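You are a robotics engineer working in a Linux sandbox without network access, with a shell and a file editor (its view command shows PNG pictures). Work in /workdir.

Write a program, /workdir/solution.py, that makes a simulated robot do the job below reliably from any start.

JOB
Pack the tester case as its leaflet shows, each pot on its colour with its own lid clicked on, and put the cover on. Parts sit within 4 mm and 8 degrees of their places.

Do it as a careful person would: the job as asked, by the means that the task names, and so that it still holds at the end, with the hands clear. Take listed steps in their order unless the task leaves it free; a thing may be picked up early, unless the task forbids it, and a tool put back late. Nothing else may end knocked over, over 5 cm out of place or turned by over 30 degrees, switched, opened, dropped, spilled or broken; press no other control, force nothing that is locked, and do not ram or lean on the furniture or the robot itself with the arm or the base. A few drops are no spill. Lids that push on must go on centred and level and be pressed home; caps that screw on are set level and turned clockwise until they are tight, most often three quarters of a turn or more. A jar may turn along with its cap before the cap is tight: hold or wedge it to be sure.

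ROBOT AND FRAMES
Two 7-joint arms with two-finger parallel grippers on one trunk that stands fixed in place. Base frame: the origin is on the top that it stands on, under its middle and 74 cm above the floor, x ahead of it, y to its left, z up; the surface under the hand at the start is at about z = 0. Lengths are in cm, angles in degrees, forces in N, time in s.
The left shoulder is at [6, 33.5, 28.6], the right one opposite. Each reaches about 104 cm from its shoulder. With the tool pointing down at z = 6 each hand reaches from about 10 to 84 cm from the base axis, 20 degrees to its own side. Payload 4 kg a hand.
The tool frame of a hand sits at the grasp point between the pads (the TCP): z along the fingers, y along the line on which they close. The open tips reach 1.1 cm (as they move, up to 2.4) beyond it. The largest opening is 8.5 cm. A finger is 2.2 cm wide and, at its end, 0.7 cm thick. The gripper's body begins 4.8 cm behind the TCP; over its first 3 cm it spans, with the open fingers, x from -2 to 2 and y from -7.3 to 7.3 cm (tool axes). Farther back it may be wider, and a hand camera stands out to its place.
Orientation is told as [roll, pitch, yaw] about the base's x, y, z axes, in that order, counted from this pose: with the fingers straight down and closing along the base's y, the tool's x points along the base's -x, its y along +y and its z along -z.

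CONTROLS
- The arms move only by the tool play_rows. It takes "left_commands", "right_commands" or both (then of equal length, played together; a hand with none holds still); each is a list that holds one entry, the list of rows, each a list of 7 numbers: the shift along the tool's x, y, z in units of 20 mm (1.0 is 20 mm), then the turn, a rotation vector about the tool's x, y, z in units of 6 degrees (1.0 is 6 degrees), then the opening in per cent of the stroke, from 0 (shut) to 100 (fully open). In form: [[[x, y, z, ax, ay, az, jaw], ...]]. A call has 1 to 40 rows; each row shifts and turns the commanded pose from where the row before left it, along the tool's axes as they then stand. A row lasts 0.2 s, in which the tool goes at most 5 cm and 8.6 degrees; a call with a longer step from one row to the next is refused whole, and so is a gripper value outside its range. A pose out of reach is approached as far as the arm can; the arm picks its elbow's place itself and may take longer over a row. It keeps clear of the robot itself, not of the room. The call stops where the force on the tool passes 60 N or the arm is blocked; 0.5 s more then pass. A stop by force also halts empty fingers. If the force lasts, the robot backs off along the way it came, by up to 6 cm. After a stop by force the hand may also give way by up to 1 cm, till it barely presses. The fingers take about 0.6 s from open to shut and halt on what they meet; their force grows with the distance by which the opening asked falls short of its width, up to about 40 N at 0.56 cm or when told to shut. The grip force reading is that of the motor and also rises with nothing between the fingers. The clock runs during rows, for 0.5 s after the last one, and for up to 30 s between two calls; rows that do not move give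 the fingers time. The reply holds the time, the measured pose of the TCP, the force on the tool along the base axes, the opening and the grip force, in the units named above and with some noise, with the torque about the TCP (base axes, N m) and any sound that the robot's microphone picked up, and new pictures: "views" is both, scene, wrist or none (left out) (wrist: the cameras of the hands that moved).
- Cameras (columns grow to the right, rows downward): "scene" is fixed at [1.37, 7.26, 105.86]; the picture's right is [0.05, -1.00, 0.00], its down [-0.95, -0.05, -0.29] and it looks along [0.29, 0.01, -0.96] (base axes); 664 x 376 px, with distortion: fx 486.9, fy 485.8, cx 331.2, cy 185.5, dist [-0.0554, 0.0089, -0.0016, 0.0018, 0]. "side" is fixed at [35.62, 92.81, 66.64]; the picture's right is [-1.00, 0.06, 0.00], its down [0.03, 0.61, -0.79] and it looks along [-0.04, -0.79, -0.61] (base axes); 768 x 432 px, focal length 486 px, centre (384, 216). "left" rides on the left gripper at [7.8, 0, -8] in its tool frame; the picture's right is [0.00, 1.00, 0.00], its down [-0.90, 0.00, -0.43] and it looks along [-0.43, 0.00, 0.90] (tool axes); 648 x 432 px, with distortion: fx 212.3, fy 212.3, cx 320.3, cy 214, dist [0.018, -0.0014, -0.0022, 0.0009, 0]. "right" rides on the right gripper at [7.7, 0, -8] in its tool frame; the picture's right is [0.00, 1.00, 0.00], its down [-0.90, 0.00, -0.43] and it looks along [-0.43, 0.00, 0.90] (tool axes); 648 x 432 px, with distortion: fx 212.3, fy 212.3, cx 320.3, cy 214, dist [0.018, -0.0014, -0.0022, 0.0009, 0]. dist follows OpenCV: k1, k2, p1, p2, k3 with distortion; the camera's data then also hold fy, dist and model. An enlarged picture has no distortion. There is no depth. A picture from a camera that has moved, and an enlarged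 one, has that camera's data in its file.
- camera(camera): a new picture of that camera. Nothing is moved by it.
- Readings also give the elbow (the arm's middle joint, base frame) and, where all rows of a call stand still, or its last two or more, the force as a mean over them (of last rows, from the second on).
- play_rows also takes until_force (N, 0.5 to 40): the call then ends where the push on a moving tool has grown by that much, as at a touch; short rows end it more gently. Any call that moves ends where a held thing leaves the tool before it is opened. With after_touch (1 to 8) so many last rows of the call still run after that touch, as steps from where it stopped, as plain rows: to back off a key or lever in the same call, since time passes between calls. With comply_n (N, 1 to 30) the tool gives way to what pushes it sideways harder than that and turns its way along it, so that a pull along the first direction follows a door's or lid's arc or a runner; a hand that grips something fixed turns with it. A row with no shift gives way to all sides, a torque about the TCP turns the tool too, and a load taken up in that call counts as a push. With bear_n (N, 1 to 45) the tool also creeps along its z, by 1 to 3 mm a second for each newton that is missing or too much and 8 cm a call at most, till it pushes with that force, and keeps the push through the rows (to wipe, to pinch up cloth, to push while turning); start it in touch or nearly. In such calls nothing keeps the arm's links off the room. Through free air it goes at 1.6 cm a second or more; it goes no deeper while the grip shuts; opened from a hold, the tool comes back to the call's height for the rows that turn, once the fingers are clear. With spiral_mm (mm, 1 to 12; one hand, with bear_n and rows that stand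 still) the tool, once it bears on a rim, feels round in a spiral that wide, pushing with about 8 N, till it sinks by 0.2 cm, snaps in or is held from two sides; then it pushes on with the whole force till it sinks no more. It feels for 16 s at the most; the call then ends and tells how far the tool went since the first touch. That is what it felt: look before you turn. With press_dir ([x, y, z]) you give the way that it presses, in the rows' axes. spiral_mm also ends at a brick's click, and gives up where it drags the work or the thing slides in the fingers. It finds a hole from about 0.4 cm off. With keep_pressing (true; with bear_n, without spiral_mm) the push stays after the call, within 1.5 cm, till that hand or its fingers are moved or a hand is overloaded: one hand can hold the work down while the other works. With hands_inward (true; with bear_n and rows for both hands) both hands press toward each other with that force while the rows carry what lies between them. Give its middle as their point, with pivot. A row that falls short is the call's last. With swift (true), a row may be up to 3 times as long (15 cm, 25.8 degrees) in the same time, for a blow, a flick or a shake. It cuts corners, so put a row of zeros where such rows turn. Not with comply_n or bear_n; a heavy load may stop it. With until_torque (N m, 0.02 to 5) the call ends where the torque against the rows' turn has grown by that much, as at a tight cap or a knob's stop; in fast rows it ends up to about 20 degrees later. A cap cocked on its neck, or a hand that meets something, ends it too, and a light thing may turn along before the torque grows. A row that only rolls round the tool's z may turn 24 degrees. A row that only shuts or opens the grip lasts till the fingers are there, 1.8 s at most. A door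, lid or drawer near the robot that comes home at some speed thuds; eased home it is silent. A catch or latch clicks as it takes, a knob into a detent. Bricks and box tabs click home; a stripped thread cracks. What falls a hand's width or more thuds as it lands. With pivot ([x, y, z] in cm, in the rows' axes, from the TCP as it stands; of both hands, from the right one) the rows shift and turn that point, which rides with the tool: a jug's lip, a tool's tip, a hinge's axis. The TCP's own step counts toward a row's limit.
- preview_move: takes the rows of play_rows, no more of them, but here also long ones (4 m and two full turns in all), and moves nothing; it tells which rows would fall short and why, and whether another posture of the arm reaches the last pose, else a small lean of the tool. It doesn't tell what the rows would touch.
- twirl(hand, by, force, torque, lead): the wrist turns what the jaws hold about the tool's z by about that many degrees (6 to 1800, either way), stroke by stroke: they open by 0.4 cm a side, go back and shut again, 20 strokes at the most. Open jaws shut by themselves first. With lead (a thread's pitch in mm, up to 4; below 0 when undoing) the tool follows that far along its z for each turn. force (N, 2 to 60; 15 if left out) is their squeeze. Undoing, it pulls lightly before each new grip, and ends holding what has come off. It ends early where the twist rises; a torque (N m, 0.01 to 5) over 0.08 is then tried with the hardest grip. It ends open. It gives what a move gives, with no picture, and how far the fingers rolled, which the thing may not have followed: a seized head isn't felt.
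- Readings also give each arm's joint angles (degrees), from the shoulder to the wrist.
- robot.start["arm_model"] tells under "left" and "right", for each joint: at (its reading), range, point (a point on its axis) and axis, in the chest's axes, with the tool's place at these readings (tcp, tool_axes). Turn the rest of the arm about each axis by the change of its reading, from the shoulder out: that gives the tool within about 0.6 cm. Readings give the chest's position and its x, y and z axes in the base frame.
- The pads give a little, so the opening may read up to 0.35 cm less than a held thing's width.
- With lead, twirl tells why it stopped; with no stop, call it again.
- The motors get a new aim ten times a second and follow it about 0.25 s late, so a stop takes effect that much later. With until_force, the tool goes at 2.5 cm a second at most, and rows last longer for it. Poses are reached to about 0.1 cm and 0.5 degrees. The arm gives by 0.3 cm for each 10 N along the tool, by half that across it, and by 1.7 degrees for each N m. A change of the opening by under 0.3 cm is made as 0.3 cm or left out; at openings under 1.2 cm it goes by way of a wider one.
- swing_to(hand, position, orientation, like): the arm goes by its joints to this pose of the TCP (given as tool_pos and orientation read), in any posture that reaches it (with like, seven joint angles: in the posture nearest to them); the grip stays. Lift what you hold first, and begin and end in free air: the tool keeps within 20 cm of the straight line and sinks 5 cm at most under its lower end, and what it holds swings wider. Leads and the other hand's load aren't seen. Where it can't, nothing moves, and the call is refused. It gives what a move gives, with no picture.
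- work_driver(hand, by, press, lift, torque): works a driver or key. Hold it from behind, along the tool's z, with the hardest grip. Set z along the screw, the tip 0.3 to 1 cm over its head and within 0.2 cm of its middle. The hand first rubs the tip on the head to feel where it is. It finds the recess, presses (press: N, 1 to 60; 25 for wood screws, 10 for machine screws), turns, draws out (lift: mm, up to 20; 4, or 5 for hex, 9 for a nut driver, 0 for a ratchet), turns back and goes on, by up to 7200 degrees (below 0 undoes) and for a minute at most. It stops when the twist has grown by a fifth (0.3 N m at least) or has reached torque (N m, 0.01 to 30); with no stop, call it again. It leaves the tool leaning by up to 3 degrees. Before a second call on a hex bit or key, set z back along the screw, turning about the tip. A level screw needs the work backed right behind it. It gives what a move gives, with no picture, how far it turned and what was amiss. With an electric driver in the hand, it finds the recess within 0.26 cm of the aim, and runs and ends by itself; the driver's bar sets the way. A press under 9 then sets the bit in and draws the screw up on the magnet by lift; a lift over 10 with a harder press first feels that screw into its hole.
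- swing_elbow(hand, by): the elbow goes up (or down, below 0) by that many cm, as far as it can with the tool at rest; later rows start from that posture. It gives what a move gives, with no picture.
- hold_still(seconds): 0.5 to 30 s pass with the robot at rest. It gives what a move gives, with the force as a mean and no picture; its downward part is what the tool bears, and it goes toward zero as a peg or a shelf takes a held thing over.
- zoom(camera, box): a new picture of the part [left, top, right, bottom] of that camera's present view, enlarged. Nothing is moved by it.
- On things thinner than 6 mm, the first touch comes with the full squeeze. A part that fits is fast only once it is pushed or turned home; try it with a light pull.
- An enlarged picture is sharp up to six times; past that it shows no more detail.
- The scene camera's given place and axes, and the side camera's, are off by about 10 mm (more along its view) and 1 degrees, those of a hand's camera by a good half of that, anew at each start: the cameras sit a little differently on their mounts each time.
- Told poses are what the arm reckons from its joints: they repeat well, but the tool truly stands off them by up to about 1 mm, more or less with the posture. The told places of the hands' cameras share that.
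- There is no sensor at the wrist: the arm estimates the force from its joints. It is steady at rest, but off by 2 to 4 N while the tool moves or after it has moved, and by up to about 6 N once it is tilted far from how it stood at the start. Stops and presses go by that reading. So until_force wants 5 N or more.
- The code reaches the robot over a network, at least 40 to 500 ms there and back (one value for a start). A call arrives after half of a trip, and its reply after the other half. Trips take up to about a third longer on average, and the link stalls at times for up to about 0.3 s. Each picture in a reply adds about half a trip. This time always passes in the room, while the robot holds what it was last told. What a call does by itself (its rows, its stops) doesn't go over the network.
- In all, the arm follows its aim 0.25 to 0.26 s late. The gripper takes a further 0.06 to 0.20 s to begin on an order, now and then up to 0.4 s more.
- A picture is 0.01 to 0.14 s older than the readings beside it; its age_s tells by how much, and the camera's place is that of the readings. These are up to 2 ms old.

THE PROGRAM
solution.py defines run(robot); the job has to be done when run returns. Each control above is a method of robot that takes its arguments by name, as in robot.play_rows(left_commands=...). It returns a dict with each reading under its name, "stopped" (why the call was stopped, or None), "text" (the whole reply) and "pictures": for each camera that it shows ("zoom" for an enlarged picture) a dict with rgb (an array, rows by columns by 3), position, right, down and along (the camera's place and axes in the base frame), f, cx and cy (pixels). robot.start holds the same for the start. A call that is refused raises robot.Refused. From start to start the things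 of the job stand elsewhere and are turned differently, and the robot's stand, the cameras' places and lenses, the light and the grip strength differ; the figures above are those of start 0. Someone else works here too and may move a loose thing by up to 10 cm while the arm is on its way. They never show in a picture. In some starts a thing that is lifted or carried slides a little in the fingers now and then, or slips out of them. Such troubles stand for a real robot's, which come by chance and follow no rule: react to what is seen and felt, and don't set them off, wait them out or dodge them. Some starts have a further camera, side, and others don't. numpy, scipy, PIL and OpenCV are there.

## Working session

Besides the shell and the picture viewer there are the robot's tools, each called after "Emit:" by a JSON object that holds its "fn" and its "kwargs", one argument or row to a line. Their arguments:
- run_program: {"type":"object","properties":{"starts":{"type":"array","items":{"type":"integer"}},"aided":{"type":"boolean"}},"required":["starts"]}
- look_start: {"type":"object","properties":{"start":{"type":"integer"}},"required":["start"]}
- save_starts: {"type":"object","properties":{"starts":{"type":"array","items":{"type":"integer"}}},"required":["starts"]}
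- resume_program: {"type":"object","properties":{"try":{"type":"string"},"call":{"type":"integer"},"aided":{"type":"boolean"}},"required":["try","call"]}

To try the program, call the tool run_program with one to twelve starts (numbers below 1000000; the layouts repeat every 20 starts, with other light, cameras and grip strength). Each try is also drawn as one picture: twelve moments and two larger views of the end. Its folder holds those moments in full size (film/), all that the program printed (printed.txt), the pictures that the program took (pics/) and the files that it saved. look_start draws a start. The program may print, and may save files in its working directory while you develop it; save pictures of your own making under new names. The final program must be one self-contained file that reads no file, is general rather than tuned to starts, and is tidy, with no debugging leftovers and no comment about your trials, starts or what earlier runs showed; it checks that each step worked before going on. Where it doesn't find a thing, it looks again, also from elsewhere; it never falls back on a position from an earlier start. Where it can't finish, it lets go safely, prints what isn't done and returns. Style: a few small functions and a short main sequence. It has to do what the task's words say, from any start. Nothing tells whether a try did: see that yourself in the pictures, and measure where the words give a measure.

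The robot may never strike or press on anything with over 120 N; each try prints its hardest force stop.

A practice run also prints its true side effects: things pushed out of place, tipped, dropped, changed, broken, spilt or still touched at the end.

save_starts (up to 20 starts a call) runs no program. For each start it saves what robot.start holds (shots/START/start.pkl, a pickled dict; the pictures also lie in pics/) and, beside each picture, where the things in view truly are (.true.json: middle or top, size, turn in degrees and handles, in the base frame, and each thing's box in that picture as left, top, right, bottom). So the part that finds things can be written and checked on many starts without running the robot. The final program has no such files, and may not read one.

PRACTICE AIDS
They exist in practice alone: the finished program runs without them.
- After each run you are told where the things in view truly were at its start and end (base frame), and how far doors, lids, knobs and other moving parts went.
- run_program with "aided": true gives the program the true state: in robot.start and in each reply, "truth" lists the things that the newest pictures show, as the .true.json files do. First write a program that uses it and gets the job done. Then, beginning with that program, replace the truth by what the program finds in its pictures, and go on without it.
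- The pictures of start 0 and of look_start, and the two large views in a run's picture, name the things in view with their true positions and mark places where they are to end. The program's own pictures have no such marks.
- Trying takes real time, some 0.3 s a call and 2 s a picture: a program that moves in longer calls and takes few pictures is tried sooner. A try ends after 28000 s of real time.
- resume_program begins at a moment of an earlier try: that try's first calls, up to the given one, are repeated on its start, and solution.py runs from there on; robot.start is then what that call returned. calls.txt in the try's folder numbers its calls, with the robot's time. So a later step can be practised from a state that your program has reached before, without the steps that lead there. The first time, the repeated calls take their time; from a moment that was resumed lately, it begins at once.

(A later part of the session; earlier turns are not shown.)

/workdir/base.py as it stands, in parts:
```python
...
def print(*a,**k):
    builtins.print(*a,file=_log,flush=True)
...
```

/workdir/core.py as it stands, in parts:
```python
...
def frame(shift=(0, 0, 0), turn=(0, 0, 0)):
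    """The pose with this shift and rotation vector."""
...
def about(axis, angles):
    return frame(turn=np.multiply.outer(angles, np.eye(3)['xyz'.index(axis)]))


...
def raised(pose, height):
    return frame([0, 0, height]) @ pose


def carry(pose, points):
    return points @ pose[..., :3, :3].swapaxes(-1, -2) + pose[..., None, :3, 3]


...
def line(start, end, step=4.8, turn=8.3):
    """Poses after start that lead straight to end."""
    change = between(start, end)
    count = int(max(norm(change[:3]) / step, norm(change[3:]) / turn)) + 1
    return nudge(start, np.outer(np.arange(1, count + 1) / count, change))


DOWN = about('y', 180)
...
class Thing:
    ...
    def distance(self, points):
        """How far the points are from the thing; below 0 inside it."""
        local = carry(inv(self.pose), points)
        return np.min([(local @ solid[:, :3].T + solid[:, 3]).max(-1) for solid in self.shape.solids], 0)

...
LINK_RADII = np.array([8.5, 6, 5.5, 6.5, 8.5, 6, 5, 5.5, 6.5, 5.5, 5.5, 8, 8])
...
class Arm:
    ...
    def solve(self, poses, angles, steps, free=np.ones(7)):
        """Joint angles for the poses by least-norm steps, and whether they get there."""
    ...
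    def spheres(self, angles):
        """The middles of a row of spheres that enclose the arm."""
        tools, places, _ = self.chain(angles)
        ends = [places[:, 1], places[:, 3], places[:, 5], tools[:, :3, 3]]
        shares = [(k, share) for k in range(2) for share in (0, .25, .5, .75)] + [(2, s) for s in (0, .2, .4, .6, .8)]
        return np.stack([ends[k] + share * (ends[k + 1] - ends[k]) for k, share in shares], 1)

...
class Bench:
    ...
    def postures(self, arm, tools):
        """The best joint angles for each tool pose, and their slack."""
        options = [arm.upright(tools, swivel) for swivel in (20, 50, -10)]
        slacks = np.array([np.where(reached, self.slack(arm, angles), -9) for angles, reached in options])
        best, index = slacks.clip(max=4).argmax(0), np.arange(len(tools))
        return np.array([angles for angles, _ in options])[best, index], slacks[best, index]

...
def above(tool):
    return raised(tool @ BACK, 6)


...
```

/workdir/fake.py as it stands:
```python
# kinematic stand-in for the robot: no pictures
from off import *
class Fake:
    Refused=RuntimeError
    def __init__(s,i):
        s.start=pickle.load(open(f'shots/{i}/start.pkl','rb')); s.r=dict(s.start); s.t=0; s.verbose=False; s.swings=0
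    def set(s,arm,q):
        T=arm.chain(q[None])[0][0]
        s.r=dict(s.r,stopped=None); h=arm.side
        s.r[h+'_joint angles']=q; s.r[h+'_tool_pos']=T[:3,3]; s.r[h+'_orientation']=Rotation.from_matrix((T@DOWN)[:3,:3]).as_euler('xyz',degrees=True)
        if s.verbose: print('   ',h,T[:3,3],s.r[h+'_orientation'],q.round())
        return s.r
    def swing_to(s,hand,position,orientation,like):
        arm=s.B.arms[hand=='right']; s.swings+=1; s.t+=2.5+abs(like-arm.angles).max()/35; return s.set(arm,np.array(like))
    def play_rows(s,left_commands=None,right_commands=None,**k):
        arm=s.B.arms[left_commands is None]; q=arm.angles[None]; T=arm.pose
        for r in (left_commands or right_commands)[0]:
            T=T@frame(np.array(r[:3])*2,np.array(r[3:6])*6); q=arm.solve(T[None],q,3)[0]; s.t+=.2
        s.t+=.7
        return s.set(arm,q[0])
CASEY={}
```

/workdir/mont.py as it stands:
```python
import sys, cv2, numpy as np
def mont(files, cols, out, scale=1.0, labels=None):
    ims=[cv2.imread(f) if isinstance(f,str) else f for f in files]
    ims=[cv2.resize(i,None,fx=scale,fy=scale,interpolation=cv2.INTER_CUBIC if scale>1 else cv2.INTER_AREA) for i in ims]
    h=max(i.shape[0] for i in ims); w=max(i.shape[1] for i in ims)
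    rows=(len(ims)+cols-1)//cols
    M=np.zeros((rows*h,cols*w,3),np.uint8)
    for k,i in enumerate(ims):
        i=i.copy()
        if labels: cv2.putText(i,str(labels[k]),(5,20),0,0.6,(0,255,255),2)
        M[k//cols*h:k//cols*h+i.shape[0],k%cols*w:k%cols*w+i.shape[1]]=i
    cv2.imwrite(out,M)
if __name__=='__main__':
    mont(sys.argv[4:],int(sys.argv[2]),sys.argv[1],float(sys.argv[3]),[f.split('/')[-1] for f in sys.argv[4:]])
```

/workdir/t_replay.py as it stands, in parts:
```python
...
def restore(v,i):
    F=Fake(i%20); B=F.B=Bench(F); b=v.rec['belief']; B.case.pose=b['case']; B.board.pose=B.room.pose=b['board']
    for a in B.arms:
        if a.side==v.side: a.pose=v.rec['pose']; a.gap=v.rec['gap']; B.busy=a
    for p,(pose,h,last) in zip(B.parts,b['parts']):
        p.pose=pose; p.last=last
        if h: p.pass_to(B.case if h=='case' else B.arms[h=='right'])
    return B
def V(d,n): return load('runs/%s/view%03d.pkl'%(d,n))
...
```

Emit:
{"fn": "run_program", "kwargs": {
  "starts": [63,64,65,67,68,70,71,72,86,94,97,99]
}}

```text
start 63: the program ran to its end; ended at 927 s after 411 calls; force stops 0; side effects: none; picture: runs/029_start63/film.png
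truly, at the start (base frame, cm): red tester middle [29.6, -15.5, 2.9], turned -62.0 degrees; orange tester middle [22.4, -15.9, 2.9], turned -17.0 degrees; yellow tester middle [29.5, -31.6, 2.9], turned -84.0 degrees; green tester middle [22.3, -25.8, 2.9], turned 154.0 degrees; blue tester middle [32.7, -5.0, 2.9], turned -2.0 degrees; purple tester middle [19.0, -8.2, 2.4], turned 97.0 degrees; mini roller middle [48.0, 31.1, 3.4], turned -92.0 degrees; mini brush middle [46.2, 19.0, 1.5], turned -100.0 degrees; mini roller middle [48.9, -3.0, 3.4], turned 118.0 degrees; mini brush middle [50.7, 21.8, 1.5], turned -93.0 degrees; swatch book middle [48.2, 40.3, 1.6], turned -93.0 degrees; case cover middle [27.7, 41.0, 5.0], turned 50.0 degrees; red lid middle [42.5, -29.8, 1.5], turned -109.0 degrees; orange lid middle [36.3, -32.8, 1.3], turned 106.0 degrees; yellow lid middle [48.7, -8.7, 1.5], turned -90.0 degrees; green lid middle [40.0, -19.8, 1.5], turned 94.0 degrees
truly, at the end (base frame, cm): red tester middle [38.2, 18.8, 3.9], turned 164.0 degrees; orange tester middle [38.0, 13.3, 3.9], turned -4.0 degrees; yellow tester middle [37.8, 8.0, 3.9], turned -162.0 degrees; green tester middle [32.7, 19.0, 3.9], turned -20.0 degrees; blue tester middle [32.5, 13.5, 3.9], turned 49.0 degrees; purple tester middle [32.4, 8.2, 3.9], turned -90.0 degrees; mini roller middle [32.2, 2.4, 4.4], turned -91.0 degrees; mini brush middle [23.7, 16.6, 3.9], turned -93.0 degrees; mini roller middle [37.6, 2.2, 4.4], turned 96.0 degrees; mini brush middle [23.2, 5.5, 3.9], turned -93.0 degrees; swatch book middle [27.5, 11.0, 4.0], turned -92.0 degrees; case cover middle [31.1, 10.8, 6.0], turned -92.0 degrees; red lid middle [38.2, 18.8, 5.7], turned 26.0 degrees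; orange lid middle [38.0, 13.3, 5.7], turned 89.0 degrees; yellow lid middle [37.8, 8.0, 5.7], turned 148.0 degrees; green lid middle [32.7, 19.0, 5.7], turned -94.0 degrees
The case is packed and covered.

start 64: the program ran to its end; ended at 1068 s after 438 calls; force stops 0; side effects: none; picture: runs/029_start64/film.png
truly, at the start (base frame, cm): red tester middle [25.2, -23.9, 2.9], turned 75.0 degrees; orange tester middle [14.2, 16.5, 2.0], turned 171.0 degrees; yellow tester middle [28.0, -10.3, 2.9], turned 120.0 degrees; green tester middle [15.7, -1.4, 2.0], turned 132.0 degrees; blue tester middle [32.7, -3.7, 2.9], turned -81.0 degrees; purple tester middle [17.0, -13.9, 1.8], turned -91.0 degrees; mini roller middle [37.2, 31.1, 3.4], turned 8.0 degrees; mini brush middle [45.7, 26.8, 1.5], turned -88.0 degrees; mini roller middle [47.8, 18.5, 3.4], turned -19.0 degrees; mini brush middle [50.3, 29.4, 1.5], turned 78.0 degrees; swatch book middle [47.2, 50.6, 1.6], turned 81.0 degrees; case cover middle [26.8, 52.5, 4.8], turned -6.0 degrees; red lid middle [46.8, -13.0, 1.5], turned -114.0 degrees; orange lid middle [49.6, -21.6, 1.5], turned -33.0 degrees; yellow lid middle [47.6, 4.0, 1.5], turned -41.0 degrees; green lid middle [42.3, -20.1, 1.5], turned -134.0 degrees
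truly, at the end (base frame, cm): red tester middle [39.0, 23.5, 3.9], turned -70.0 degrees; orange tester middle [38.7, 18.1, 3.9], turned 116.0 degrees; yellow tester middle [38.3, 12.7, 3.9], turned -5.0 degrees; green tester middle [33.6, 23.9, 3.9], turned -64.0 degrees; blue tester middle [33.2, 18.4, 3.9], turned -77.0 degrees; purple tester middle [32.9, 13.1, 3.9], turned -159.0 degrees; mini roller middle [37.8, 6.9, 4.4], turned 135.0 degrees; mini brush middle [24.5, 21.7, 3.9], turned -94.0 degrees; mini roller middle [32.5, 7.3, 4.4], turned -37.0 degrees; mini brush middle [23.5, 10.9, 3.9], turned -96.0 degrees; swatch book middle [28.1, 16.1, 4.0], turned -94.0 degrees; case cover middle [31.7, 15.7, 6.0], turned 86.0 degrees; red lid middle [39.0, 23.5, 5.7], turned 29.0 degrees; orange lid middle [38.7, 18.1, 5.7], turned 5.0 degrees; yellow lid middle [38.3, 12.7, 5.7], turned -172.0 degrees; green lid middle [33.6, 23.9, 5.7], turned 55.0 degrees
purple pot: the left hand has no free way
roller: it is no longer there
The case is packed and covered.

start 65: the program ran to its end; ended at 1214 s after 466 calls; force stops 0; side effects: none; picture: runs/029_start65/film.png
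truly, at the start (base frame, cm): red tester middle [31.4, -17.2, 2.9], turned 32.0 degrees; orange tester middle [15.4, 10.8, 2.0], turned 0.0 degrees; yellow tester middle [31.3, -24.6, 2.9], turned 77.0 degrees; green tester middle [14.4, -14.5, 2.0], turned -27.0 degrees; blue tester middle [31.8, -4.1, 2.9], turned 94.0 degrees; purple tester middle [14.9, 3.1, 2.0], turned -129.0 degrees; mini roller middle [46.4, 16.8, 3.4], turned -136.0 degrees; mini brush middle [45.7, 26.8, 1.5], turned -88.0 degrees; mini roller middle [45.2, 2.8, 3.4], turned -90.0 degrees; mini brush middle [52.2, 4.0, 1.5], turned 83.0 degrees; swatch book middle [47.2, 54.0, 1.6], turned 86.0 degrees; case cover middle [28.2, 48.4, 5.0], turned -19.0 degrees; red lid middle [39.5, -28.1, 1.2], turned 163.0 degrees; orange lid middle [46.8, -25.2, 1.5], turned 15.0 degrees; yellow lid middle [50.9, -5.2, 1.5], turned 60.0 degrees; green lid middle [38.4, -21.0, 1.5], turned 143.0 degrees
truly, at the end (base frame, cm): red tester middle [38.7, 23.7, 3.9], turned -103.0 degrees; orange tester middle [38.6, 18.2, 3.9], turned -29.0 degrees; yellow tester middle [38.4, 12.9, 3.9], turned -170.0 degrees; green tester middle [33.3, 23.9, 3.9], turned 165.0 degrees; blue tester middle [33.1, 18.4, 3.9], turned 107.0 degrees; purple tester middle [33.0, 13.1, 3.9], turned 33.0 degrees; mini roller middle [38.2, 7.1, 4.4], turned -145.0 degrees; mini brush middle [24.2, 21.3, 3.9], turned -91.0 degrees; mini roller middle [32.8, 7.3, 4.4], turned -114.0 degrees; mini brush middle [23.7, 10.3, 3.9], turned -91.0 degrees; swatch book middle [28.1, 15.7, 4.0], turned -91.0 degrees; case cover middle [31.7, 15.6, 6.0], turned -91.0 degrees; red lid middle [38.7, 23.7, 5.7], turned -47.0 degrees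; orange lid middle [38.6, 18.2, 5.7], turned 74.0 degrees; yellow lid middle [38.4, 12.9, 5.7], turned 22.0 degrees; green lid middle [33.3, 23.9, 5.7], turned -35.0 degrees
yellow pot: the fingers did not close on it
swatch book: the left hand did not get through: stopped in row 4 (left hand): the held thing left the tool; the commanded pose is now the measured one
swatch book: the left hand did not get through: stopped in row 4 (left hand): the held thing left the tool; the commanded pose is now the measured one
The case is packed and covered.

start 67: the program ran to its end; ended at 1008 s after 413 calls; force stops 0; side effects: none; picture: runs/029_start67/film.png
truly, at the start (base frame, cm): red tester middle [29.4, -10.8, 2.9], turned 42.0 degrees; orange tester middle [12.6, 12.8, 2.0], turned -111.0 degrees; yellow tester middle [13.3, -24.3, 2.0], turned -4.0 degrees; green tester middle [22.6, -11.5, 2.9], turned -62.0 degrees; blue tester middle [34.2, -3.9, 2.9], turned -75.0 degrees; purple tester middle [10.3, 2.1, 2.0], turned 100.0 degrees; mini roller middle [46.7, 16.4, 3.4], turned -156.0 degrees; mini brush middle [45.7, 26.8, 1.5], turned -88.0 degrees; mini roller middle [47.1, 8.2, 3.4], turned -46.0 degrees; mini brush middle [50.6, 34.7, 1.5], turned -96.0 degrees; swatch book middle [49.0, 51.0, 1.6], turned -76.0 degrees; case cover middle [28.3, 46.7, 5.0], turned -124.0 degrees; red lid middle [40.6, -24.2, 1.5], turned -94.0 degrees; orange lid middle [49.0, -27.6, 1.4], turned -165.0 degrees; yellow lid middle [51.3, 0.8, 1.5], turned -10.0 degrees; green lid middle [39.6, -11.8, 1.5], turned -107.0 degrees
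truly, at the end (base frame, cm): red tester middle [39.2, 23.4, 3.9], turned -102.0 degrees; orange tester middle [39.1, 17.9, 3.9], turned -157.0 degrees; yellow tester middle [38.9, 12.6, 3.9], turned -173.0 degrees; green tester middle [33.8, 23.5, 3.9], turned 85.0 degrees; blue tester middle [33.6, 18.0, 3.9], turned -58.0 degrees; purple tester middle [33.5, 12.7, 3.9], turned -38.0 degrees; mini roller middle [38.8, 6.8, 4.4], turned -170.0 degrees; mini brush middle [24.3, 10.0, 3.9], turned -91.0 degrees; mini roller middle [33.4, 6.9, 4.4], turned -80.0 degrees; mini brush middle [24.7, 21.0, 3.9], turned -91.0 degrees; swatch book middle [28.5, 15.5, 4.0], turned -91.0 degrees; case cover middle [32.2, 15.4, 6.0], turned -91.0 degrees; red lid middle [39.2, 23.4, 5.7], turned -119.0 degrees; orange lid middle [39.1, 17.9, 5.7], turned 46.0 degrees; yellow lid middle [38.9, 12.6, 5.7], turned -56.0 degrees; green lid middle [33.8, 23.5, 5.7], turned 46.0 degrees
The case is packed and covered.

start 68: the program ran to its end; ended at 1089 s after 436 calls; force stops 0; side effects: none; picture: runs/029_start68/film.png
truly, at the start (base frame, cm): red tester middle [32.7, -16.7, 2.9], turned -72.0 degrees; orange tester middle [16.2, 12.0, 2.0], turned 156.0 degrees; yellow tester middle [27.1, -13.8, 2.9], turned -6.0 degrees; green tester middle [9.0, -4.7, 2.0], turned 45.0 degrees; blue tester middle [34.4, -9.2, 2.9], turned 148.0 degrees; purple tester middle [13.7, -20.5, 2.0], turned -22.0 degrees; mini roller middle [49.9, 9.0, 3.4], turned -157.0 degrees; mini brush middle [45.7, 21.8, 1.5], turned -88.0 degrees; mini roller middle [50.5, 15.6, 3.4], turned 41.0 degrees; mini brush middle [50.8, 25.7, 1.5], turned 88.0 degrees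; swatch book middle [45.1, 42.1, 1.6], turned 84.0 degrees; case cover middle [31.7, 39.3, 5.0], turned -90.0 degrees; red lid middle [50.7, -30.7, 1.5], turned 44.0 degrees; orange lid middle [33.8, -33.6, 1.1], turned 52.0 degrees; yellow lid middle [46.4, -4.6, 1.5], turned -1.0 degrees; green lid middle [42.5, -20.2, 1.5], turned -145.0 degrees
truly, at the end (base frame, cm): red tester middle [38.9, 18.2, 3.9], turned 164.0 degrees; orange tester middle [38.8, 12.7, 3.9], turned 113.0 degrees; yellow tester middle [38.7, 7.4, 3.9], turned -142.0 degrees; green tester middle [33.4, 18.2, 3.9], turned -74.0 degrees; blue tester middle [33.3, 12.8, 3.9], turned 147.0 degrees; purple tester middle [33.3, 7.4, 3.9], turned 152.0 degrees; mini roller middle [33.2, 1.7, 4.4], turned 180.0 degrees; mini brush middle [24.4, 15.6, 3.9], turned -91.0 degrees; mini roller middle [38.6, 1.6, 4.4], turned 23.0 degrees; mini brush middle [24.1, 4.6, 3.9], turned -91.0 degrees; swatch book middle [28.3, 10.1, 4.0], turned -91.0 degrees; case cover middle [31.9, 10.0, 6.0], turned 89.0 degrees; red lid middle [38.9, 18.2, 5.7], turned 111.0 degrees; orange lid middle [38.8, 12.7, 5.7], turned 22.0 degrees; yellow lid middle [38.7, 7.4, 5.7], turned -104.0 degrees; green lid middle [33.4, 18.2, 5.7], turned 28.0 degrees
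The case is packed and covered.

start 70: the program ran to its end; ended at 1021 s after 424 calls; force stops 0; side effects: none; picture: runs/029_start70/film.png
truly, at the start (base frame, cm): red tester middle [32.7, -21.7, 2.9], turned -72.0 degrees; orange tester middle [9.2, 4.5, 2.0], turned -26.0 degrees; yellow tester middle [25.7, -34.3, 2.9], turned 73.0 degrees; green tester middle [13.6, -15.1, 2.0], turned -55.0 degrees; blue tester middle [32.0, -9.9, 2.9], turned 91.0 degrees; purple tester middle [27.0, -27.9, 2.9], turned 29.0 degrees; mini roller middle [48.2, 3.3, 3.4], turned -90.0 degrees; mini brush middle [43.6, 20.9, 1.5], turned -3.0 degrees; mini roller middle [35.5, 23.6, 3.4], turned 98.0 degrees; mini brush middle [50.8, 11.5, 1.5], turned 72.0 degrees; swatch book middle [48.2, 35.3, 1.6], turned -93.0 degrees; case cover middle [29.1, 38.7, 5.0], turned -12.0 degrees; red lid middle [38.0, -32.8, 1.5], turned 158.0 degrees; orange lid middle [50.4, -31.4, 1.5], turned 5.0 degrees; yellow lid middle [49.6, -11.1, 1.5], turned 5.0 degrees; green lid middle [39.3, -25.7, 1.5], turned -173.0 degrees
truly, at the end (base frame, cm): red tester middle [39.5, 14.0, 3.9], turned 167.0 degrees; orange tester middle [39.2, 8.6, 3.9], turned -163.0 degrees; yellow tester middle [39.0, 3.2, 3.9], turned -50.0 degrees; green tester middle [34.0, 14.2, 3.9], turned 20.0 degrees; blue tester middle [33.8, 8.8, 3.9], turned 57.0 degrees; purple tester middle [33.5, 3.4, 3.9], turned -143.0 degrees; mini roller middle [38.7, -2.5, 4.4], turned -112.0 degrees; mini brush middle [24.5, 0.9, 3.9], turned -93.0 degrees; mini roller middle [33.3, -2.3, 4.4], turned 117.0 degrees; mini brush middle [24.9, 12.0, 3.9], turned -91.0 degrees; swatch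 book middle [28.8, 6.3, 4.0], turned -92.0 degrees; case cover middle [32.3, 6.1, 6.0], turned 88.0 degrees; red lid middle [39.5, 14.0, 5.7], turned 133.0 degrees; orange lid middle [39.2, 8.6, 5.7], turned 30.0 degrees; yellow lid middle [39.0, 3.2, 5.7], turned -95.0 degrees; green lid middle [34.0, 14.2, 5.7], turned 11.0 degrees
cover: the left hand did not get through: stopped in row 4 (left hand): the held thing left the tool; the commanded pose is now the measured one
The case is packed and covered.

start 71: the program ran to its end; ended at 957 s after 414 calls; force stops 0; side effects: none; picture: runs/029_start71/film.png
truly, at the start (base frame, cm): red tester middle [16.1, -30.5, 2.9], turned 6.0 degrees; orange tester middle [16.1, -10.2, 2.9], turned 78.0 degrees; yellow tester middle [27.3, -21.0, 2.9], turned 125.0 degrees; green tester middle [18.5, -17.4, 2.9], turned 178.0 degrees; blue tester middle [27.7, -8.7, 2.9], turned -81.0 degrees; purple tester middle [0.4, -11.1, 2.0], turned -37.0 degrees; mini roller middle [44.7, 12.5, 3.4], turned 127.0 degrees; mini brush middle [40.7, 21.8, 1.5], turned -88.0 degrees; mini roller middle [41.2, 3.7, 3.4], turned 149.0 degrees; mini brush middle [45.7, 21.8, 1.5], turned -93.0 degrees; swatch book middle [44.1, 39.4, 1.6], turned -75.0 degrees; case cover middle [26.7, 39.3, 5.0], turned -90.0 degrees; red lid middle [44.3, -17.2, 1.5], turned 126.0 degrees; orange lid middle [36.8, -24.4, 1.5], turned 45.0 degrees; yellow lid middle [45.2, -6.0, 1.5], turned -61.0 degrees; green lid middle [32.7, -31.7, 1.5], turned -21.0 degrees
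truly, at the end (base frame, cm): red tester middle [33.7, 18.0, 3.9], turned -142.0 degrees; orange tester middle [33.3, 12.6, 3.9], turned 19.0 degrees; yellow tester middle [32.9, 7.3, 3.9], turned -8.0 degrees; green tester middle [28.3, 18.5, 3.9], turned -121.0 degrees; blue tester middle [27.9, 13.0, 3.9], turned -77.0 degrees; purple tester middle [27.5, 7.7, 3.9], turned 115.0 degrees; mini roller middle [27.0, 1.9, 4.4], turned 86.0 degrees; mini brush middle [19.2, 16.4, 3.9], turned -95.0 degrees; mini roller middle [32.4, 1.5, 4.4], turned 133.0 degrees; mini brush middle [18.1, 5.6, 3.9], turned -94.0 degrees; swatch book middle [22.8, 10.7, 4.0], turned -95.0 degrees; case cover middle [26.3, 10.4, 6.0], turned 86.0 degrees; red lid middle [33.7, 18.0, 5.7], turned -87.0 degrees; orange lid middle [33.3, 12.6, 5.7], turned -128.0 degrees; yellow lid middle [32.9, 7.3, 5.7], turned 164.0 degrees; green lid middle [28.3, 18.5, 5.7], turned 146.0 degrees
The case is packed and covered.

start 72: the program ran to its end; ended at 983 s after 436 calls; force stops 0; side effects: none; picture: runs/029_start72/film.png
truly, at the start (base frame, cm): red tester middle [27.2, -11.5, 2.9], turned 63.0 degrees; orange tester middle [23.0, -5.2, 2.9], turned -164.0 degrees; yellow tester middle [27.8, -22.5, 2.9], turned 101.0 degrees; green tester middle [7.1, -14.7, 2.0], turned 15.0 degrees; blue tester middle [32.7, -3.7, 2.9], turned -81.0 degrees; purple tester middle [15.8, -8.8, 2.0], turned -155.0 degrees; mini roller middle [49.7, 3.0, 3.4], turned 137.0 degrees; mini brush middle [38.5, 30.0, 1.5], turned -178.0 degrees; mini roller middle [47.9, 35.8, 3.4], turned 91.0 degrees; mini brush middle [48.2, 19.9, 1.5], turned -3.0 degrees; swatch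 book middle [48.2, 45.3, 1.6], turned -93.0 degrees; case cover middle [28.9, 45.5, 5.0], turned -16.0 degrees; red lid middle [38.3, -26.7, 1.5], turned -106.0 degrees; orange lid middle [45.6, -26.8, 1.5], turned -139.0 degrees; yellow lid middle [46.5, -2.7, 1.5], turned 94.0 degrees; green lid middle [43.0, -10.6, 1.5], turned -36.0 degrees
truly, at the end (base frame, cm): red tester middle [39.7, 23.6, 3.9], turned -81.0 degrees; orange tester middle [39.5, 18.1, 3.9], turned -145.0 degrees; yellow tester middle [39.2, 12.8, 3.9], turned -21.0 degrees; green tester middle [34.2, 23.7, 3.9], turned -8.0 degrees; blue tester middle [34.0, 18.3, 3.9], turned -74.0 degrees; purple tester middle [33.8, 13.0, 3.9], turned 117.0 degrees; mini roller middle [39.0, 7.0, 4.4], turned 131.0 degrees; mini brush middle [25.2, 21.3, 3.9], turned -93.0 degrees; mini roller middle [33.6, 7.2, 4.4], turned -86.0 degrees; mini brush middle [24.7, 10.5, 3.9], turned -92.0 degrees; swatch book middle [29.0, 15.8, 4.0], turned -92.0 degrees; case cover middle [32.6, 15.6, 6.0], turned -93.0 degrees; red lid middle [39.7, 23.6, 5.7], turned 124.0 degrees; orange lid middle [39.5, 18.1, 5.7], turned -93.0 degrees; yellow lid middle [39.2, 12.8, 5.7], turned -1.0 degrees; green lid middle [34.2, 23.7, 5.7], turned 139.0 degrees
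The case is packed and covered.

start 86: the program ran to its end; ended at 1095 s after 463 calls; force stops 0; side effects: none; picture: runs/029_start86/film.png
truly, at the start (base frame, cm): red tester middle [24.8, -31.3, 1.8], turned 3.0 degrees; orange tester middle [13.2, -11.3, 2.0], turned 143.0 degrees; yellow tester middle [27.2, -18.5, 2.9], turned -130.0 degrees; green tester middle [19.1, -3.1, 2.5], turned 96.0 degrees; blue tester middle [33.9, -2.8, 2.9], turned 157.0 degrees; purple tester middle [19.0, -18.7, 2.4], turned -172.0 degrees; mini roller middle [45.7, 10.1, 3.4], turned -100.0 degrees; mini brush middle [47.0, 32.0, 1.5], turned -94.0 degrees; mini roller middle [51.4, 5.7, 3.4], turned -125.0 degrees; mini brush middle [50.7, 26.8, 1.5], turned -93.0 degrees; swatch book middle [48.1, 51.4, 1.6], turned 118.0 degrees; case cover middle [31.7, 44.3, 5.0], turned -90.0 degrees; red lid middle [33.1, -25.9, 1.5], turned -54.0 degrees; orange lid middle [49.2, -9.6, 1.5], turned 7.0 degrees; yellow lid middle [48.7, -3.7, 1.5], turned -90.0 degrees; green lid middle [36.6, -10.0, 1.5], turned -145.0 degrees
truly, at the end (base frame, cm): red tester middle [39.5, 22.9, 3.9], turned 99.0 degrees; orange tester middle [38.9, 17.5, 3.9], turned -62.0 degrees; yellow tester middle [38.3, 12.2, 3.9], turned 111.0 degrees; green tester middle [34.0, 23.5, 3.9], turned 80.0 degrees; blue tester middle [33.4, 18.1, 3.9], turned 175.0 degrees; purple tester middle [32.9, 12.8, 3.9], turned -3.0 degrees; mini roller middle [32.2, 7.1, 4.4], turned -136.0 degrees; mini brush middle [23.6, 11.0, 3.9], turned -97.0 degrees; mini roller middle [37.6, 6.5, 4.4], turned -74.0 degrees; mini brush middle [24.7, 21.9, 3.9], turned -96.0 degrees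; swatch book middle [28.2, 15.9, 4.0], turned -96.0 degrees; case cover middle [31.7, 15.6, 6.0], turned 84.0 degrees; red lid middle [39.5, 22.9, 5.7], turned -33.0 degrees; orange lid middle [38.9, 17.5, 5.7], turned 32.0 degrees; yellow lid middle [38.3, 12.2, 5.7], turned 141.0 degrees; green lid middle [34.0, 23.5, 5.7], turned 27.0 degrees
red pot: the right hand did not get through: stopped in row 6 (right hand): the arm was blocked (upper arm on something outside); the commanded pose is now the measured one
The case is packed and covered.

start 94: the program ran to its end; ended at 906 s after 412 calls; force stops 0; side effects: none; picture: runs/029_start94/film.png
truly, at the start (base frame, cm): red tester middle [23.1, -35.2, 2.9], turned 165.0 degrees; orange tester middle [21.2, -14.2, 2.9], turned -117.0 degrees; yellow tester middle [27.1, -12.3, 2.9], turned 16.0 degrees; green tester middle [19.1, -22.2, 2.4], turned -13.0 degrees; blue tester middle [32.7, -13.7, 2.9], turned -81.0 degrees; purple tester middle [13.2, -19.6, 2.0], turned 73.0 degrees; mini roller middle [51.3, -8.7, 3.4], turned 84.0 degrees; mini brush middle [37.1, 21.6, 1.5], turned 160.0 degrees; mini roller middle [51.5, 4.9, 3.4], turned 61.0 degrees; mini brush middle [48.4, 25.2, 1.5], turned -90.0 degrees; swatch book middle [47.9, 45.0, 1.6], turned 78.0 degrees; case cover middle [28.9, 42.2, 4.9], turned -160.0 degrees; red lid middle [45.8, -38.2, 1.2], turned -64.0 degrees; orange lid middle [50.1, -21.9, 1.5], turned 180.0 degrees; yellow lid middle [48.7, -13.7, 1.5], turned -90.0 degrees; green lid middle [38.4, -32.1, 1.5], turned 0.0 degrees
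truly, at the end (base frame, cm): red tester middle [38.5, 12.9, 3.9], turned -7.0 degrees; orange tester middle [38.1, 7.5, 3.9], turned -106.0 degrees; yellow tester middle [37.8, 2.1, 3.9], turned -37.0 degrees; green tester middle [33.0, 13.2, 3.9], turned -177.0 degrees; blue tester middle [32.7, 7.8, 3.9], turned -90.0 degrees; purple tester middle [32.4, 2.5, 3.9], turned -113.0 degrees; mini roller middle [32.1, -3.3, 4.4], turned 47.0 degrees; mini brush middle [23.2, 0.2, 3.9], turned -93.0 degrees; mini roller middle [37.5, -3.6, 4.4], turned 39.0 degrees; mini brush middle [23.9, 11.0, 3.9], turned -93.0 degrees; swatch book middle [27.6, 5.3, 4.0], turned -93.0 degrees; case cover middle [31.1, 5.1, 6.0], turned 87.0 degrees; red lid middle [38.5, 12.9, 5.7], turned 107.0 degrees; orange lid middle [38.1, 7.5, 5.7], turned -144.0 degrees; yellow lid middle [37.8, 2.1, 5.7], turned 163.0 degrees; green lid middle [33.0, 13.2, 5.7], turned -180.0 degrees
The case is packed and covered.

start 97: the program ran to its end; ended at 1037 s after 415 calls; force stops 0; side effects: none; picture: runs/029_start97/film.png
truly, at the start (base frame, cm): red tester middle [32.4, -28.9, 2.4], turned 8.0 degrees; orange tester middle [18.7, -2.1, 2.4], turned -118.0 degrees; yellow tester middle [8.0, -21.6, 2.0], turned 69.0 degrees; green tester middle [13.1, -10.5, 2.0], turned -120.0 degrees; blue tester middle [32.7, -4.9, 2.9], turned 24.0 degrees; purple tester middle [21.9, -13.8, 2.9], turned -38.0 degrees; mini roller middle [48.6, 16.2, 3.4], turned 22.0 degrees; mini brush middle [45.7, 26.8, 1.5], turned -88.0 degrees; mini roller middle [49.6, 9.6, 3.4], turned -123.0 degrees; mini brush middle [50.7, 26.8, 1.5], turned -93.0 degrees; swatch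 book middle [48.2, 45.3, 1.6], turned -93.0 degrees; case cover middle [27.2, 47.3, 5.0], turned 145.0 degrees; red lid middle [39.7, -19.4, 1.5], turned 165.0 degrees; orange lid middle [46.2, -25.6, 1.5], turned -45.0 degrees; yellow lid middle [48.4, -5.8, 1.5], turned -178.0 degrees; green lid middle [41.5, -9.6, 1.5], turned 142.0 degrees
truly, at the end (base frame, cm): red tester middle [38.8, 23.4, 3.9], turned 164.0 degrees; orange tester middle [38.3, 18.0, 3.9], turned -91.0 degrees; yellow tester middle [38.0, 12.6, 3.9], turned -86.0 degrees; green tester middle [33.3, 23.8, 3.9], turned 97.0 degrees; blue tester middle [32.9, 18.3, 3.9], turned 18.0 degrees; purple tester middle [32.5, 13.1, 3.9], turned -129.0 degrees; mini roller middle [32.1, 7.2, 4.4], turned 1.0 degrees; mini brush middle [23.4, 10.9, 3.9], turned -96.0 degrees; mini roller middle [37.5, 6.9, 4.4], turned -51.0 degrees; mini brush middle [24.1, 21.8, 3.9], turned -93.0 degrees; swatch book middle [27.7, 16.0, 4.0], turned -94.0 degrees; case cover middle [31.3, 15.6, 6.0], turned -95.0 degrees; red lid middle [38.8, 23.4, 5.7], turned 78.0 degrees; orange lid middle [38.3, 18.0, 5.7], turned 5.0 degrees; yellow lid middle [38.0, 12.6, 5.7], turned 45.0 degrees; green lid middle [33.3, 23.8, 5.7], turned -49.0 degrees
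The case is packed and covered.

start 99: the program ran to its end; ended at 1075 s after 446 calls; force stops 0; side effects: none; picture: runs/029_start99/film.png
truly, at the start (base frame, cm): red tester middle [6.6, -22.5, 2.0], turned 99.0 degrees; orange tester middle [26.0, -10.4, 2.9], turned 93.0 degrees; yellow tester middle [28.9, -31.8, 1.8], turned -7.0 degrees; green tester middle [14.5, -6.8, 2.0], turned -6.0 degrees; blue tester middle [35.7, -2.9, 2.9], turned -176.0 degrees; purple tester middle [19.0, -17.8, 2.4], turned -158.0 degrees; mini roller middle [50.4, 11.5, 3.4], turned -153.0 degrees; mini brush middle [45.7, 26.8, 1.5], turned -88.0 degrees; mini roller middle [49.4, 18.7, 3.4], turned -109.0 degrees; mini brush middle [50.7, 26.8, 1.5], turned -93.0 degrees; swatch book middle [48.2, 45.3, 1.6], turned -93.0 degrees; case cover middle [31.5, 49.0, 5.0], turned 171.0 degrees; red lid middle [43.5, -28.0, 1.2], turned 150.0 degrees; orange lid middle [39.9, -21.5, 1.5], turned 82.0 degrees; yellow lid middle [46.8, 4.7, 1.5], turned -30.0 degrees; green lid middle [51.3, -26.1, 1.5], turned -110.0 degrees
truly, at the end (base frame, cm): red tester middle [38.5, 23.1, 3.9], turned -108.0 degrees; orange tester middle [38.2, 17.7, 3.9], turned 75.0 degrees; yellow tester middle [37.9, 12.3, 3.9], turned 126.0 degrees; green tester middle [33.1, 23.3, 3.9], turned 121.0 degrees; blue tester middle [32.7, 17.9, 3.9], turned -45.0 degrees; purple tester middle [32.4, 12.6, 3.9], turned 9.0 degrees; mini roller middle [32.2, 6.8, 4.4], turned 169.0 degrees; mini brush middle [23.2, 10.1, 3.9], turned -93.0 degrees; mini roller middle [37.6, 6.6, 4.4], turned -35.0 degrees; mini brush middle [23.9, 21.1, 3.9], turned -94.0 degrees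; swatch book middle [27.5, 15.5, 4.0], turned -93.0 degrees; case cover middle [31.2, 15.3, 6.0], turned -93.0 degrees; red lid middle [38.5, 23.1, 5.7], turned -80.0 degrees; orange lid middle [38.2, 17.7, 5.7], turned 135.0 degrees; yellow lid middle [37.9, 12.3, 5.7], turned -157.0 degrees; green lid middle [33.1, 23.3, 5.7], turned 1.0 degrees
The case is packed and covered.
```

```bash
cd /workdir; grep -n -B22 -A14 "was blocked" runs/029_start86/log.txt | sed -E 's/ +/ /g' | cut -c1-210 | head -70; grep -l "blocked" runs/0[12]*/log.txt; head -3 runs/029_start86/calls.txt | cut -c1-300
```

```text
75- look 800.1s missing ['orange lid']
76-PART red pot 0 [ 24.74 -31.26 1.78 79.76 48.19 -44.98]
77-PART red pot 1 None
78- [52] 120.0 swing l n=0 [38.89, 65.46, 29.98] [0.2, 0.1, -179.7] F [1.0, -2.8, -2.0] gap 8.52 
79- [53] 121.1 play_ l n=2 [39.03, 65.41, 29.97] [-0.4, 0.1, 179.8] F [0.7, -2.9, -1.0] gap 8.52 
80- [54] 123.1 swing r n=0 [29.31, -31.26, 18.94] [0.1, -19.8, 179.9] F [-0.4, -0.6, 0.5] gap 8.52 
81- [55] 124.0 play_ r n=2 [29.38, -31.22, 18.98] [0.2, -20.3, 179.8] F [-0.9, -1.0, 0.1] gap 8.52 
82- view 25 red pot f=212
83- view 26 red pot f=356
84- found red pot 1.46 [ 24.75 -31.2 1.83] tilt 90.0 moved 0.08 
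85- look 17.7s missing ['orange lid']
86- [58] 147.0 swing r n=0 [26.47, -31.15, 14.07] [-21.9, 0.3, -87.0] F [-0.8, -0.9, 1.2] gap 8.52 
87- [59] 148.0 play_ r n=2 [26.39, -31.07, 12.08] [-21.9, 0.3, -87.0] F [0.0, -1.0, 0.7] gap 6.6 
88- view 27 red pot f=508
89- found red pot 1.46 [ 24.72 -31.28 1.81] tilt 92.0 moved 0.09 
90- look 4.5s missing ['orange lid']
91- [61] 154.1 play_ r n=2 [26.39, -31.1, 14.11] [-21.8, 0.3, -87.0] F [-1.0, -1.4, -0.9] gap 6.64 
92- [62] 167.1 swing r n=0 [25.3, -28.8, 13.97] [13.4, 31.9, 100.4] F [-1.3, -0.4, 0.4] gap 6.6 
93- [63] 168.1 play_ r n=2 [25.37, -28.72, 11.58] [14.0, 32.3, 101.2] F [-0.5, -0.7, 1.1] gap 6.6 
94- view 28 red pot f=539
95- found red pot 1.41 [ 24.77 -31.14 1.89] tilt 96.0 moved 0.16 
96- look 3.4s missing ['orange lid']
97: [65] 175.2 play_ r n=6 [25.97, -29.63, 12.27] [15.9, -0.7, 94.5] F [-0.8, -2.4, -0.4] gap 5.04 stopped in row 6 (right hand): the arm was blocked (upper arm on something outside); the commanded pose is now 
98:TROUBLE the right hand did not get through: stopped in row 6 (right hand): the arm was blocked (upper arm on something outside); the commanded pose is now the measured one
99- [66] 176.2 play_ r n=1 [25.96, -29.64, 12.27] [15.9, -0.7, 94.5] F [-0.8, -2.5, -0.3] gap 5.52 
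100- [67] 177.6 play_ r n=4 [26.72, -29.62, 21.22] [15.8, -0.7, 94.5] F [-1.4, 0.3, -0.8] gap 5.52 
101- [68] 183.2 swing r n=0 [45.07, -28.59, 29.99] [-0.1, 0.0, 179.9] F [-2.0, -0.3, -0.2] gap 5.52 
102- [69] 184.2 play_ r n=2 [45.06, -28.59, 29.97] [-0.1, -0.1, -179.6] F [-2.0, 0.0, -0.4] gap 5.52 
103- [70] 189.5 swing l n=0 [30.15, 15.42, 26.64] [-0.1, -0.2, -180.0] F [1.8, -2.1, -0.1] gap 8.52 
104- [71] 190.5 play_ l n=2 [30.16, 15.28, 26.55] [-0.1, 0.3, -180.0] F [0.4, -2.7, -0.1] gap 8.52 
105- view 29 red pot f=212
106- view 30 red pot f=426
107-PART red pot 2 None
108- [74] 196.1 swing l n=0 [38.93, 65.49, 29.96] [0.3, 0.2, -179.9] F [0.8, -3.7, 0.4] gap 8.52 
109- [75] 197.1 play_ l n=2 [38.95, 65.36, 30.08] [-0.2, -0.3, -179.9] F [-0.1, -2.8, 0.1] gap 8.52 
110- [76] 201.9 swing r n=0 [24.09, -29.15, 19.4] [0.1, 0.1, 109.7] F [-0.6, 0.3, -0.7] gap 5.52 
111- [77] 202.9 play_ r n=2 [24.09, -29.14, 19.39] [0.1, 0.1, 110.3] F [-0.6, 0.3, -0.8] gap 8.52 
112- view 31 red pot f=212
runs/029_start86/log.txt
1 10.3 s swing_to
2 11.3 s play_rows
3 11.4 s camera
```

View /workdir/runs/029_start86/film.png

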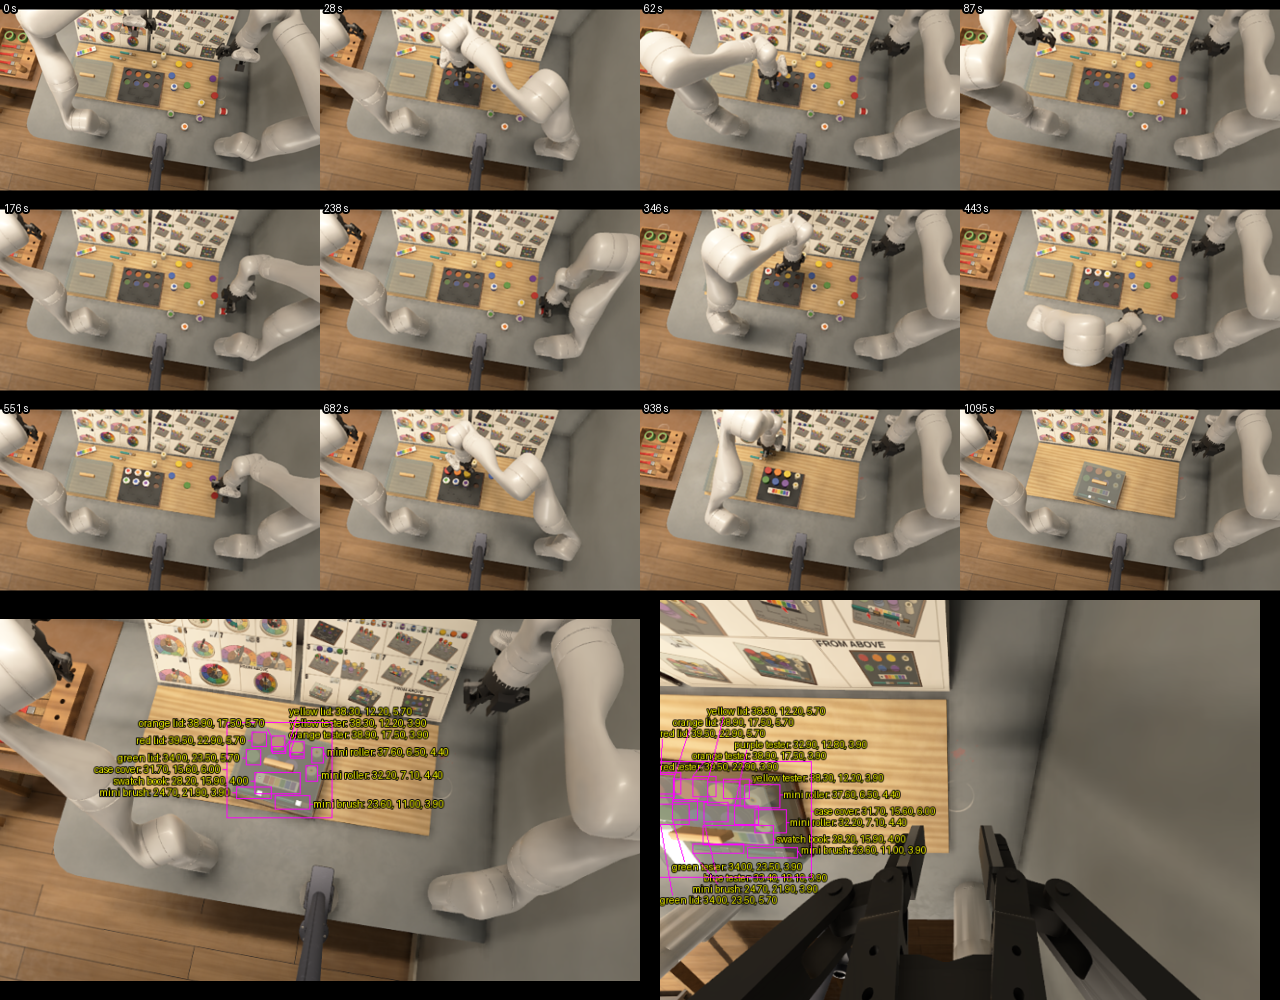

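```bash
cd /workdir && export OMP_NUM_THREADS=1 OPENBLAS_NUM_THREADS=1; cat > t_d.py <<'E'
from t_replay import *
import core
v=V('029_start86',28); B=restore(v,86); a=B.arms[1]; B.arms[0].parked=B.postures(B.arms[0],(frame([39,65,30],[0,0,180])@DOWN)[None])[0][0]
def P(p,o): return frame(p,Rotation.from_euler('xyz',o,degrees=True).as_rotvec(degrees=True))@DOWN
def track(a,q,p0,p1):
    out=[q]
    for p in line(p0,p1,1,2): out.append(a.solve(p[None],out[-1][None],3)[0][0])
    return np.array(out)
def room(q): return (B.room.distance(a.spheres(q))-LINK_RADII)[:,1:11].min(1)
p0=P([25.37,-28.72,11.58],[14,32.3,101.2]); p1=P([25.97,-29.63,12.27],[15.9,-.7,94.5])
q,s=B.postures(a,p0[None]); print(q,s); T=track(a,q[0],p0,p1); print(room(T)); print(B.postures(a,p1[None]))
# vertical strokes near the wall
rng=np.random.default_rng(0); res=[]
for k in range(1500):
    tool=frame(carry(B.board.pose,np.array([[rng.uniform(-30,14),rng.uniform(-52,-25),4]]))[0])@about('z',rng.uniform(0,360))@about('y',rng.choice([0,0,15,-15,30,-30,45,-45,60,-60]))@DOWN
    q,s=B.postures(a,np.array([above(tool),tool]))
    if s.min()>0 and room(q).min()<6:
        T=track(a,q[0],above(tool),tool); T2=track(a,T[-1],tool,raised(tool,12)); res.append((room(q).min(),room(T).min(),room(T2).min(),(np.minimum(T-a.limits[:,0],a.limits[:,1]-T)).min()))
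res=np.array(res); print(len(res)); print(np.percentile(res,[0,2,10,50],axis=0))
E
python t_d.py
```

```text
[[  34.46   28.27  -10.    128.87   26.57   57.45 -148.76]] [3.28]
[8.07 7.82 7.57 7.34 7.11 6.89 6.68 6.48 6.29 6.11 5.65 5.01 4.4  3.81 3.24 2.68 2.13 1.59]
(array([[ 23.36,  17.2 ,  20.  , 132.14,  -8.34,  47.95, -82.34]]), array([2.47]))
131
[[ 1.02 -2.15 -6.17  2.45]
 [ 1.12  1.04  0.15  3.94]
 [ 1.5   1.45  1.86  6.04]
 [ 3.93  4.17  4.19 18.41]]
```

```bash
cd /workdir && cat > solution.py <<'E'
def run(robot):
    s=robot.start
    print(s['right_joint angles'],s['right_elbow'],s['right_tool_pos'],s['right_orientation'])
E
cat t_dry.py | head -60; sed -n 60,66p runs/029_start86/calls.txt
```

```text
# dry run of the whole sequence with true poses and no pictures; argv: shuffle(0/1) layouts...
from t_replay import *
from t_find import tname
import core, types
LOG=[]
core.log=lambda *a:None; core.P6=P6; core.TAG=['']; core.SKIP=[]; core.JOG=lambda *a:0
def scene(i,shuffle):
    F=Fake(i); B=F.B=Bench(F); T=truth(i)
    tt={t['name']:t for t in T}
    sw=[t for t in T if 'brush' in t['name']]
    B.case.pose=frame((np.round((CASE(i)[:3,3]-(1.65,.35,0))/5)*5+(1.65,.35,0))*(1,1,0)); B.board.pose=B.room.pose=B.case.pose@frame([5.5,0,0])
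    used=[]
    for p in B.parts:
        tt=[t for t in T if tname(t['name'])==p.name and t not in used]
        if tt: used.append(tt[0]); p.pose=tpose(tt[0])@about('y',90*(tt[0]['tilt']>60))
    for p in B.parts:
        if p.pose is None: p.pose=settled(B,p,B.board.pose[None]@frame([5,-20,0]))[0]; p.pose=next(free_spots(B,p))[0]
    if shuffle:
        R=np.random.default_rng(shuffle*100+i)
        for p in B.parts:
            for k in range(30):
                a=R.random()*7; q=nudge(p.pose,np.r_[R.uniform(3,10)*np.array([np.cos(a),np.sin(a)]),0,0,0,R.uniform(-40,40)]); q=settled(B,p,q[None])[0]
                g=B.clearance(q[None],np.vstack([p.shape.corners,p.shape.dots]),[p,B.board,B.fixed[0]]).min()
                if g>1.5 and q[0,3]>-3 and abs(q[1,3]-B.board.pose[1,3])<43: p.pose=q; break
    return B,F
import glob
def CASE(i):
    d=[d for d in NEW+DIRS if d.endswith('start%d'%i)][0]
    return pickle.load(open(d+'/scene.pkl','rb'))['case'] if os.path.exists(d+'/scene.pkl') else MOUNTS[d]['case']
def flook(B,views):
    for p in B.parts:
        if p.pose is None and p.last is not None: p.pose=p.last
core.look=flook; Arm.view=lambda *a:None
def fsight(B,arm,p,views): p.held_fit=0
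core.sight=fsight; Bench.fit_case=lambda *a:1; Bench.case_fit=0; core.check=lambda *a:None
_play=Arm.play
def play(arm,poses,opening=None,rest=0,**o):
    if o.get('until_force')==6: poses=[raised(poses[-1],.35)]
    _play(arm,poses,opening,rest,**o); arm.snaps=1
    arm.gap=max(arm.opening,CUR[0].width) if arm.opening==0 else arm.opening
Arm.play=play
_read=Arm.read
def read(arm,r):
    g=getattr(arm,'gap',None); _read(arm,r)
    if g is not None: arm.gap=g
Arm.read=read
CUR=[None]
_pick=core.pick
def pick(B,p,*a): CUR[0]=p; return _pick(B,p,*a)
core.pick=pick
_det=Bench.detour
def det(s,arm,ends,*l):
    t=time.time(); r=_det(s,arm,ends,*l); LOG.append(f"{CUR[0] and CUR[0].name[:8]}:{arm.side[0]}{len(r) if r else 'FAIL'}/{time.time()-t:.0f}s"); return r
Bench.detour=det
_aside=core.set_aside
def aside(B,p,w): r=_aside(B,p,w); LOG.append(f'ASIDE({p.name},{r})'); return r
core.set_aside=aside
if __name__=='__main__':
  sh=int(sys.argv[1])
  for i in map(int,sys.argv[2:]):
60 148.1 s zoom
61 154.1 s play_rows
62 167.1 s swing_to
63 168.1 s play_rows
64 168.1 s zoom
65 175.2 s play_rows
66 176.2 s play_rows
```

Emit:
{"fn": "resume_program", "kwargs": {
  "try": "029_start86",
  "call": 65
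}}

```text
start 86: the program ran to its end; ended at 175 s after 0 calls; force stops 0; side effects: none; picture: runs/030_start86/film.png
truly, at the start (base frame, cm): red tester middle [24.8, -31.3, 1.8], turned 3.0 degrees; orange tester middle [13.2, -11.3, 2.0], turned 143.0 degrees; yellow tester middle [27.2, -18.5, 2.9], turned -130.0 degrees; green tester middle [19.1, -3.1, 2.5], turned 96.0 degrees; blue tester middle [33.9, -2.8, 2.9], turned 157.0 degrees; purple tester middle [19.0, -18.7, 2.4], turned -172.0 degrees; mini roller middle [45.7, 10.1, 3.4], turned -100.0 degrees; mini brush middle [47.0, 32.0, 1.5], turned -94.0 degrees; mini roller middle [51.4, 5.7, 3.4], turned -125.0 degrees; mini brush middle [50.7, 26.8, 1.5], turned -93.0 degrees; swatch book middle [48.1, 51.4, 1.6], turned 118.0 degrees; case cover middle [31.7, 44.3, 5.0], turned -90.0 degrees; red lid middle [33.1, -25.9, 1.5], turned -54.0 degrees; orange lid middle [49.2, -9.6, 1.5], turned 7.0 degrees; yellow lid middle [48.7, -3.7, 1.5], turned -90.0 degrees; green lid middle [36.6, -10.0, 1.5], turned -145.0 degrees
truly, at the end (base frame, cm): red tester middle [24.8, -31.3, 1.8], turned 3.0 degrees; orange tester middle [13.2, -11.3, 2.0], turned 143.0 degrees; yellow tester middle [27.2, -18.5, 2.9], turned -130.0 degrees; green tester middle [19.1, -3.1, 2.5], turned 96.0 degrees; blue tester middle [33.9, -2.8, 2.9], turned 157.0 degrees; purple tester middle [19.0, -18.7, 2.4], turned -172.0 degrees; mini roller middle [45.7, 10.1, 3.4], turned -100.0 degrees; mini brush middle [47.0, 32.0, 1.5], turned -94.0 degrees; mini roller middle [51.4, 5.7, 3.4], turned -125.0 degrees; mini brush middle [50.7, 26.8, 1.5], turned -93.0 degrees; swatch book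 middle [48.1, 51.4, 1.6], turned 118.0 degrees; case cover middle [31.7, 44.3, 5.0], turned -90.0 degrees; red lid middle [33.1, -25.9, 1.5], turned -54.0 degrees; orange lid middle [49.2, -9.6, 1.5], turned 7.0 degrees; yellow lid middle [48.7, -3.7, 1.5], turned -90.0 degrees; green lid middle [36.6, -10.0, 1.5], turned -145.0 degrees
[-15.1, 19.5, -27.5, 130.9, 8.2, 47.8, -104.0] [19.09, -37.22, 68.42] [25.97, -29.64, 12.28] [15.9, -0.7, 94.5]
```

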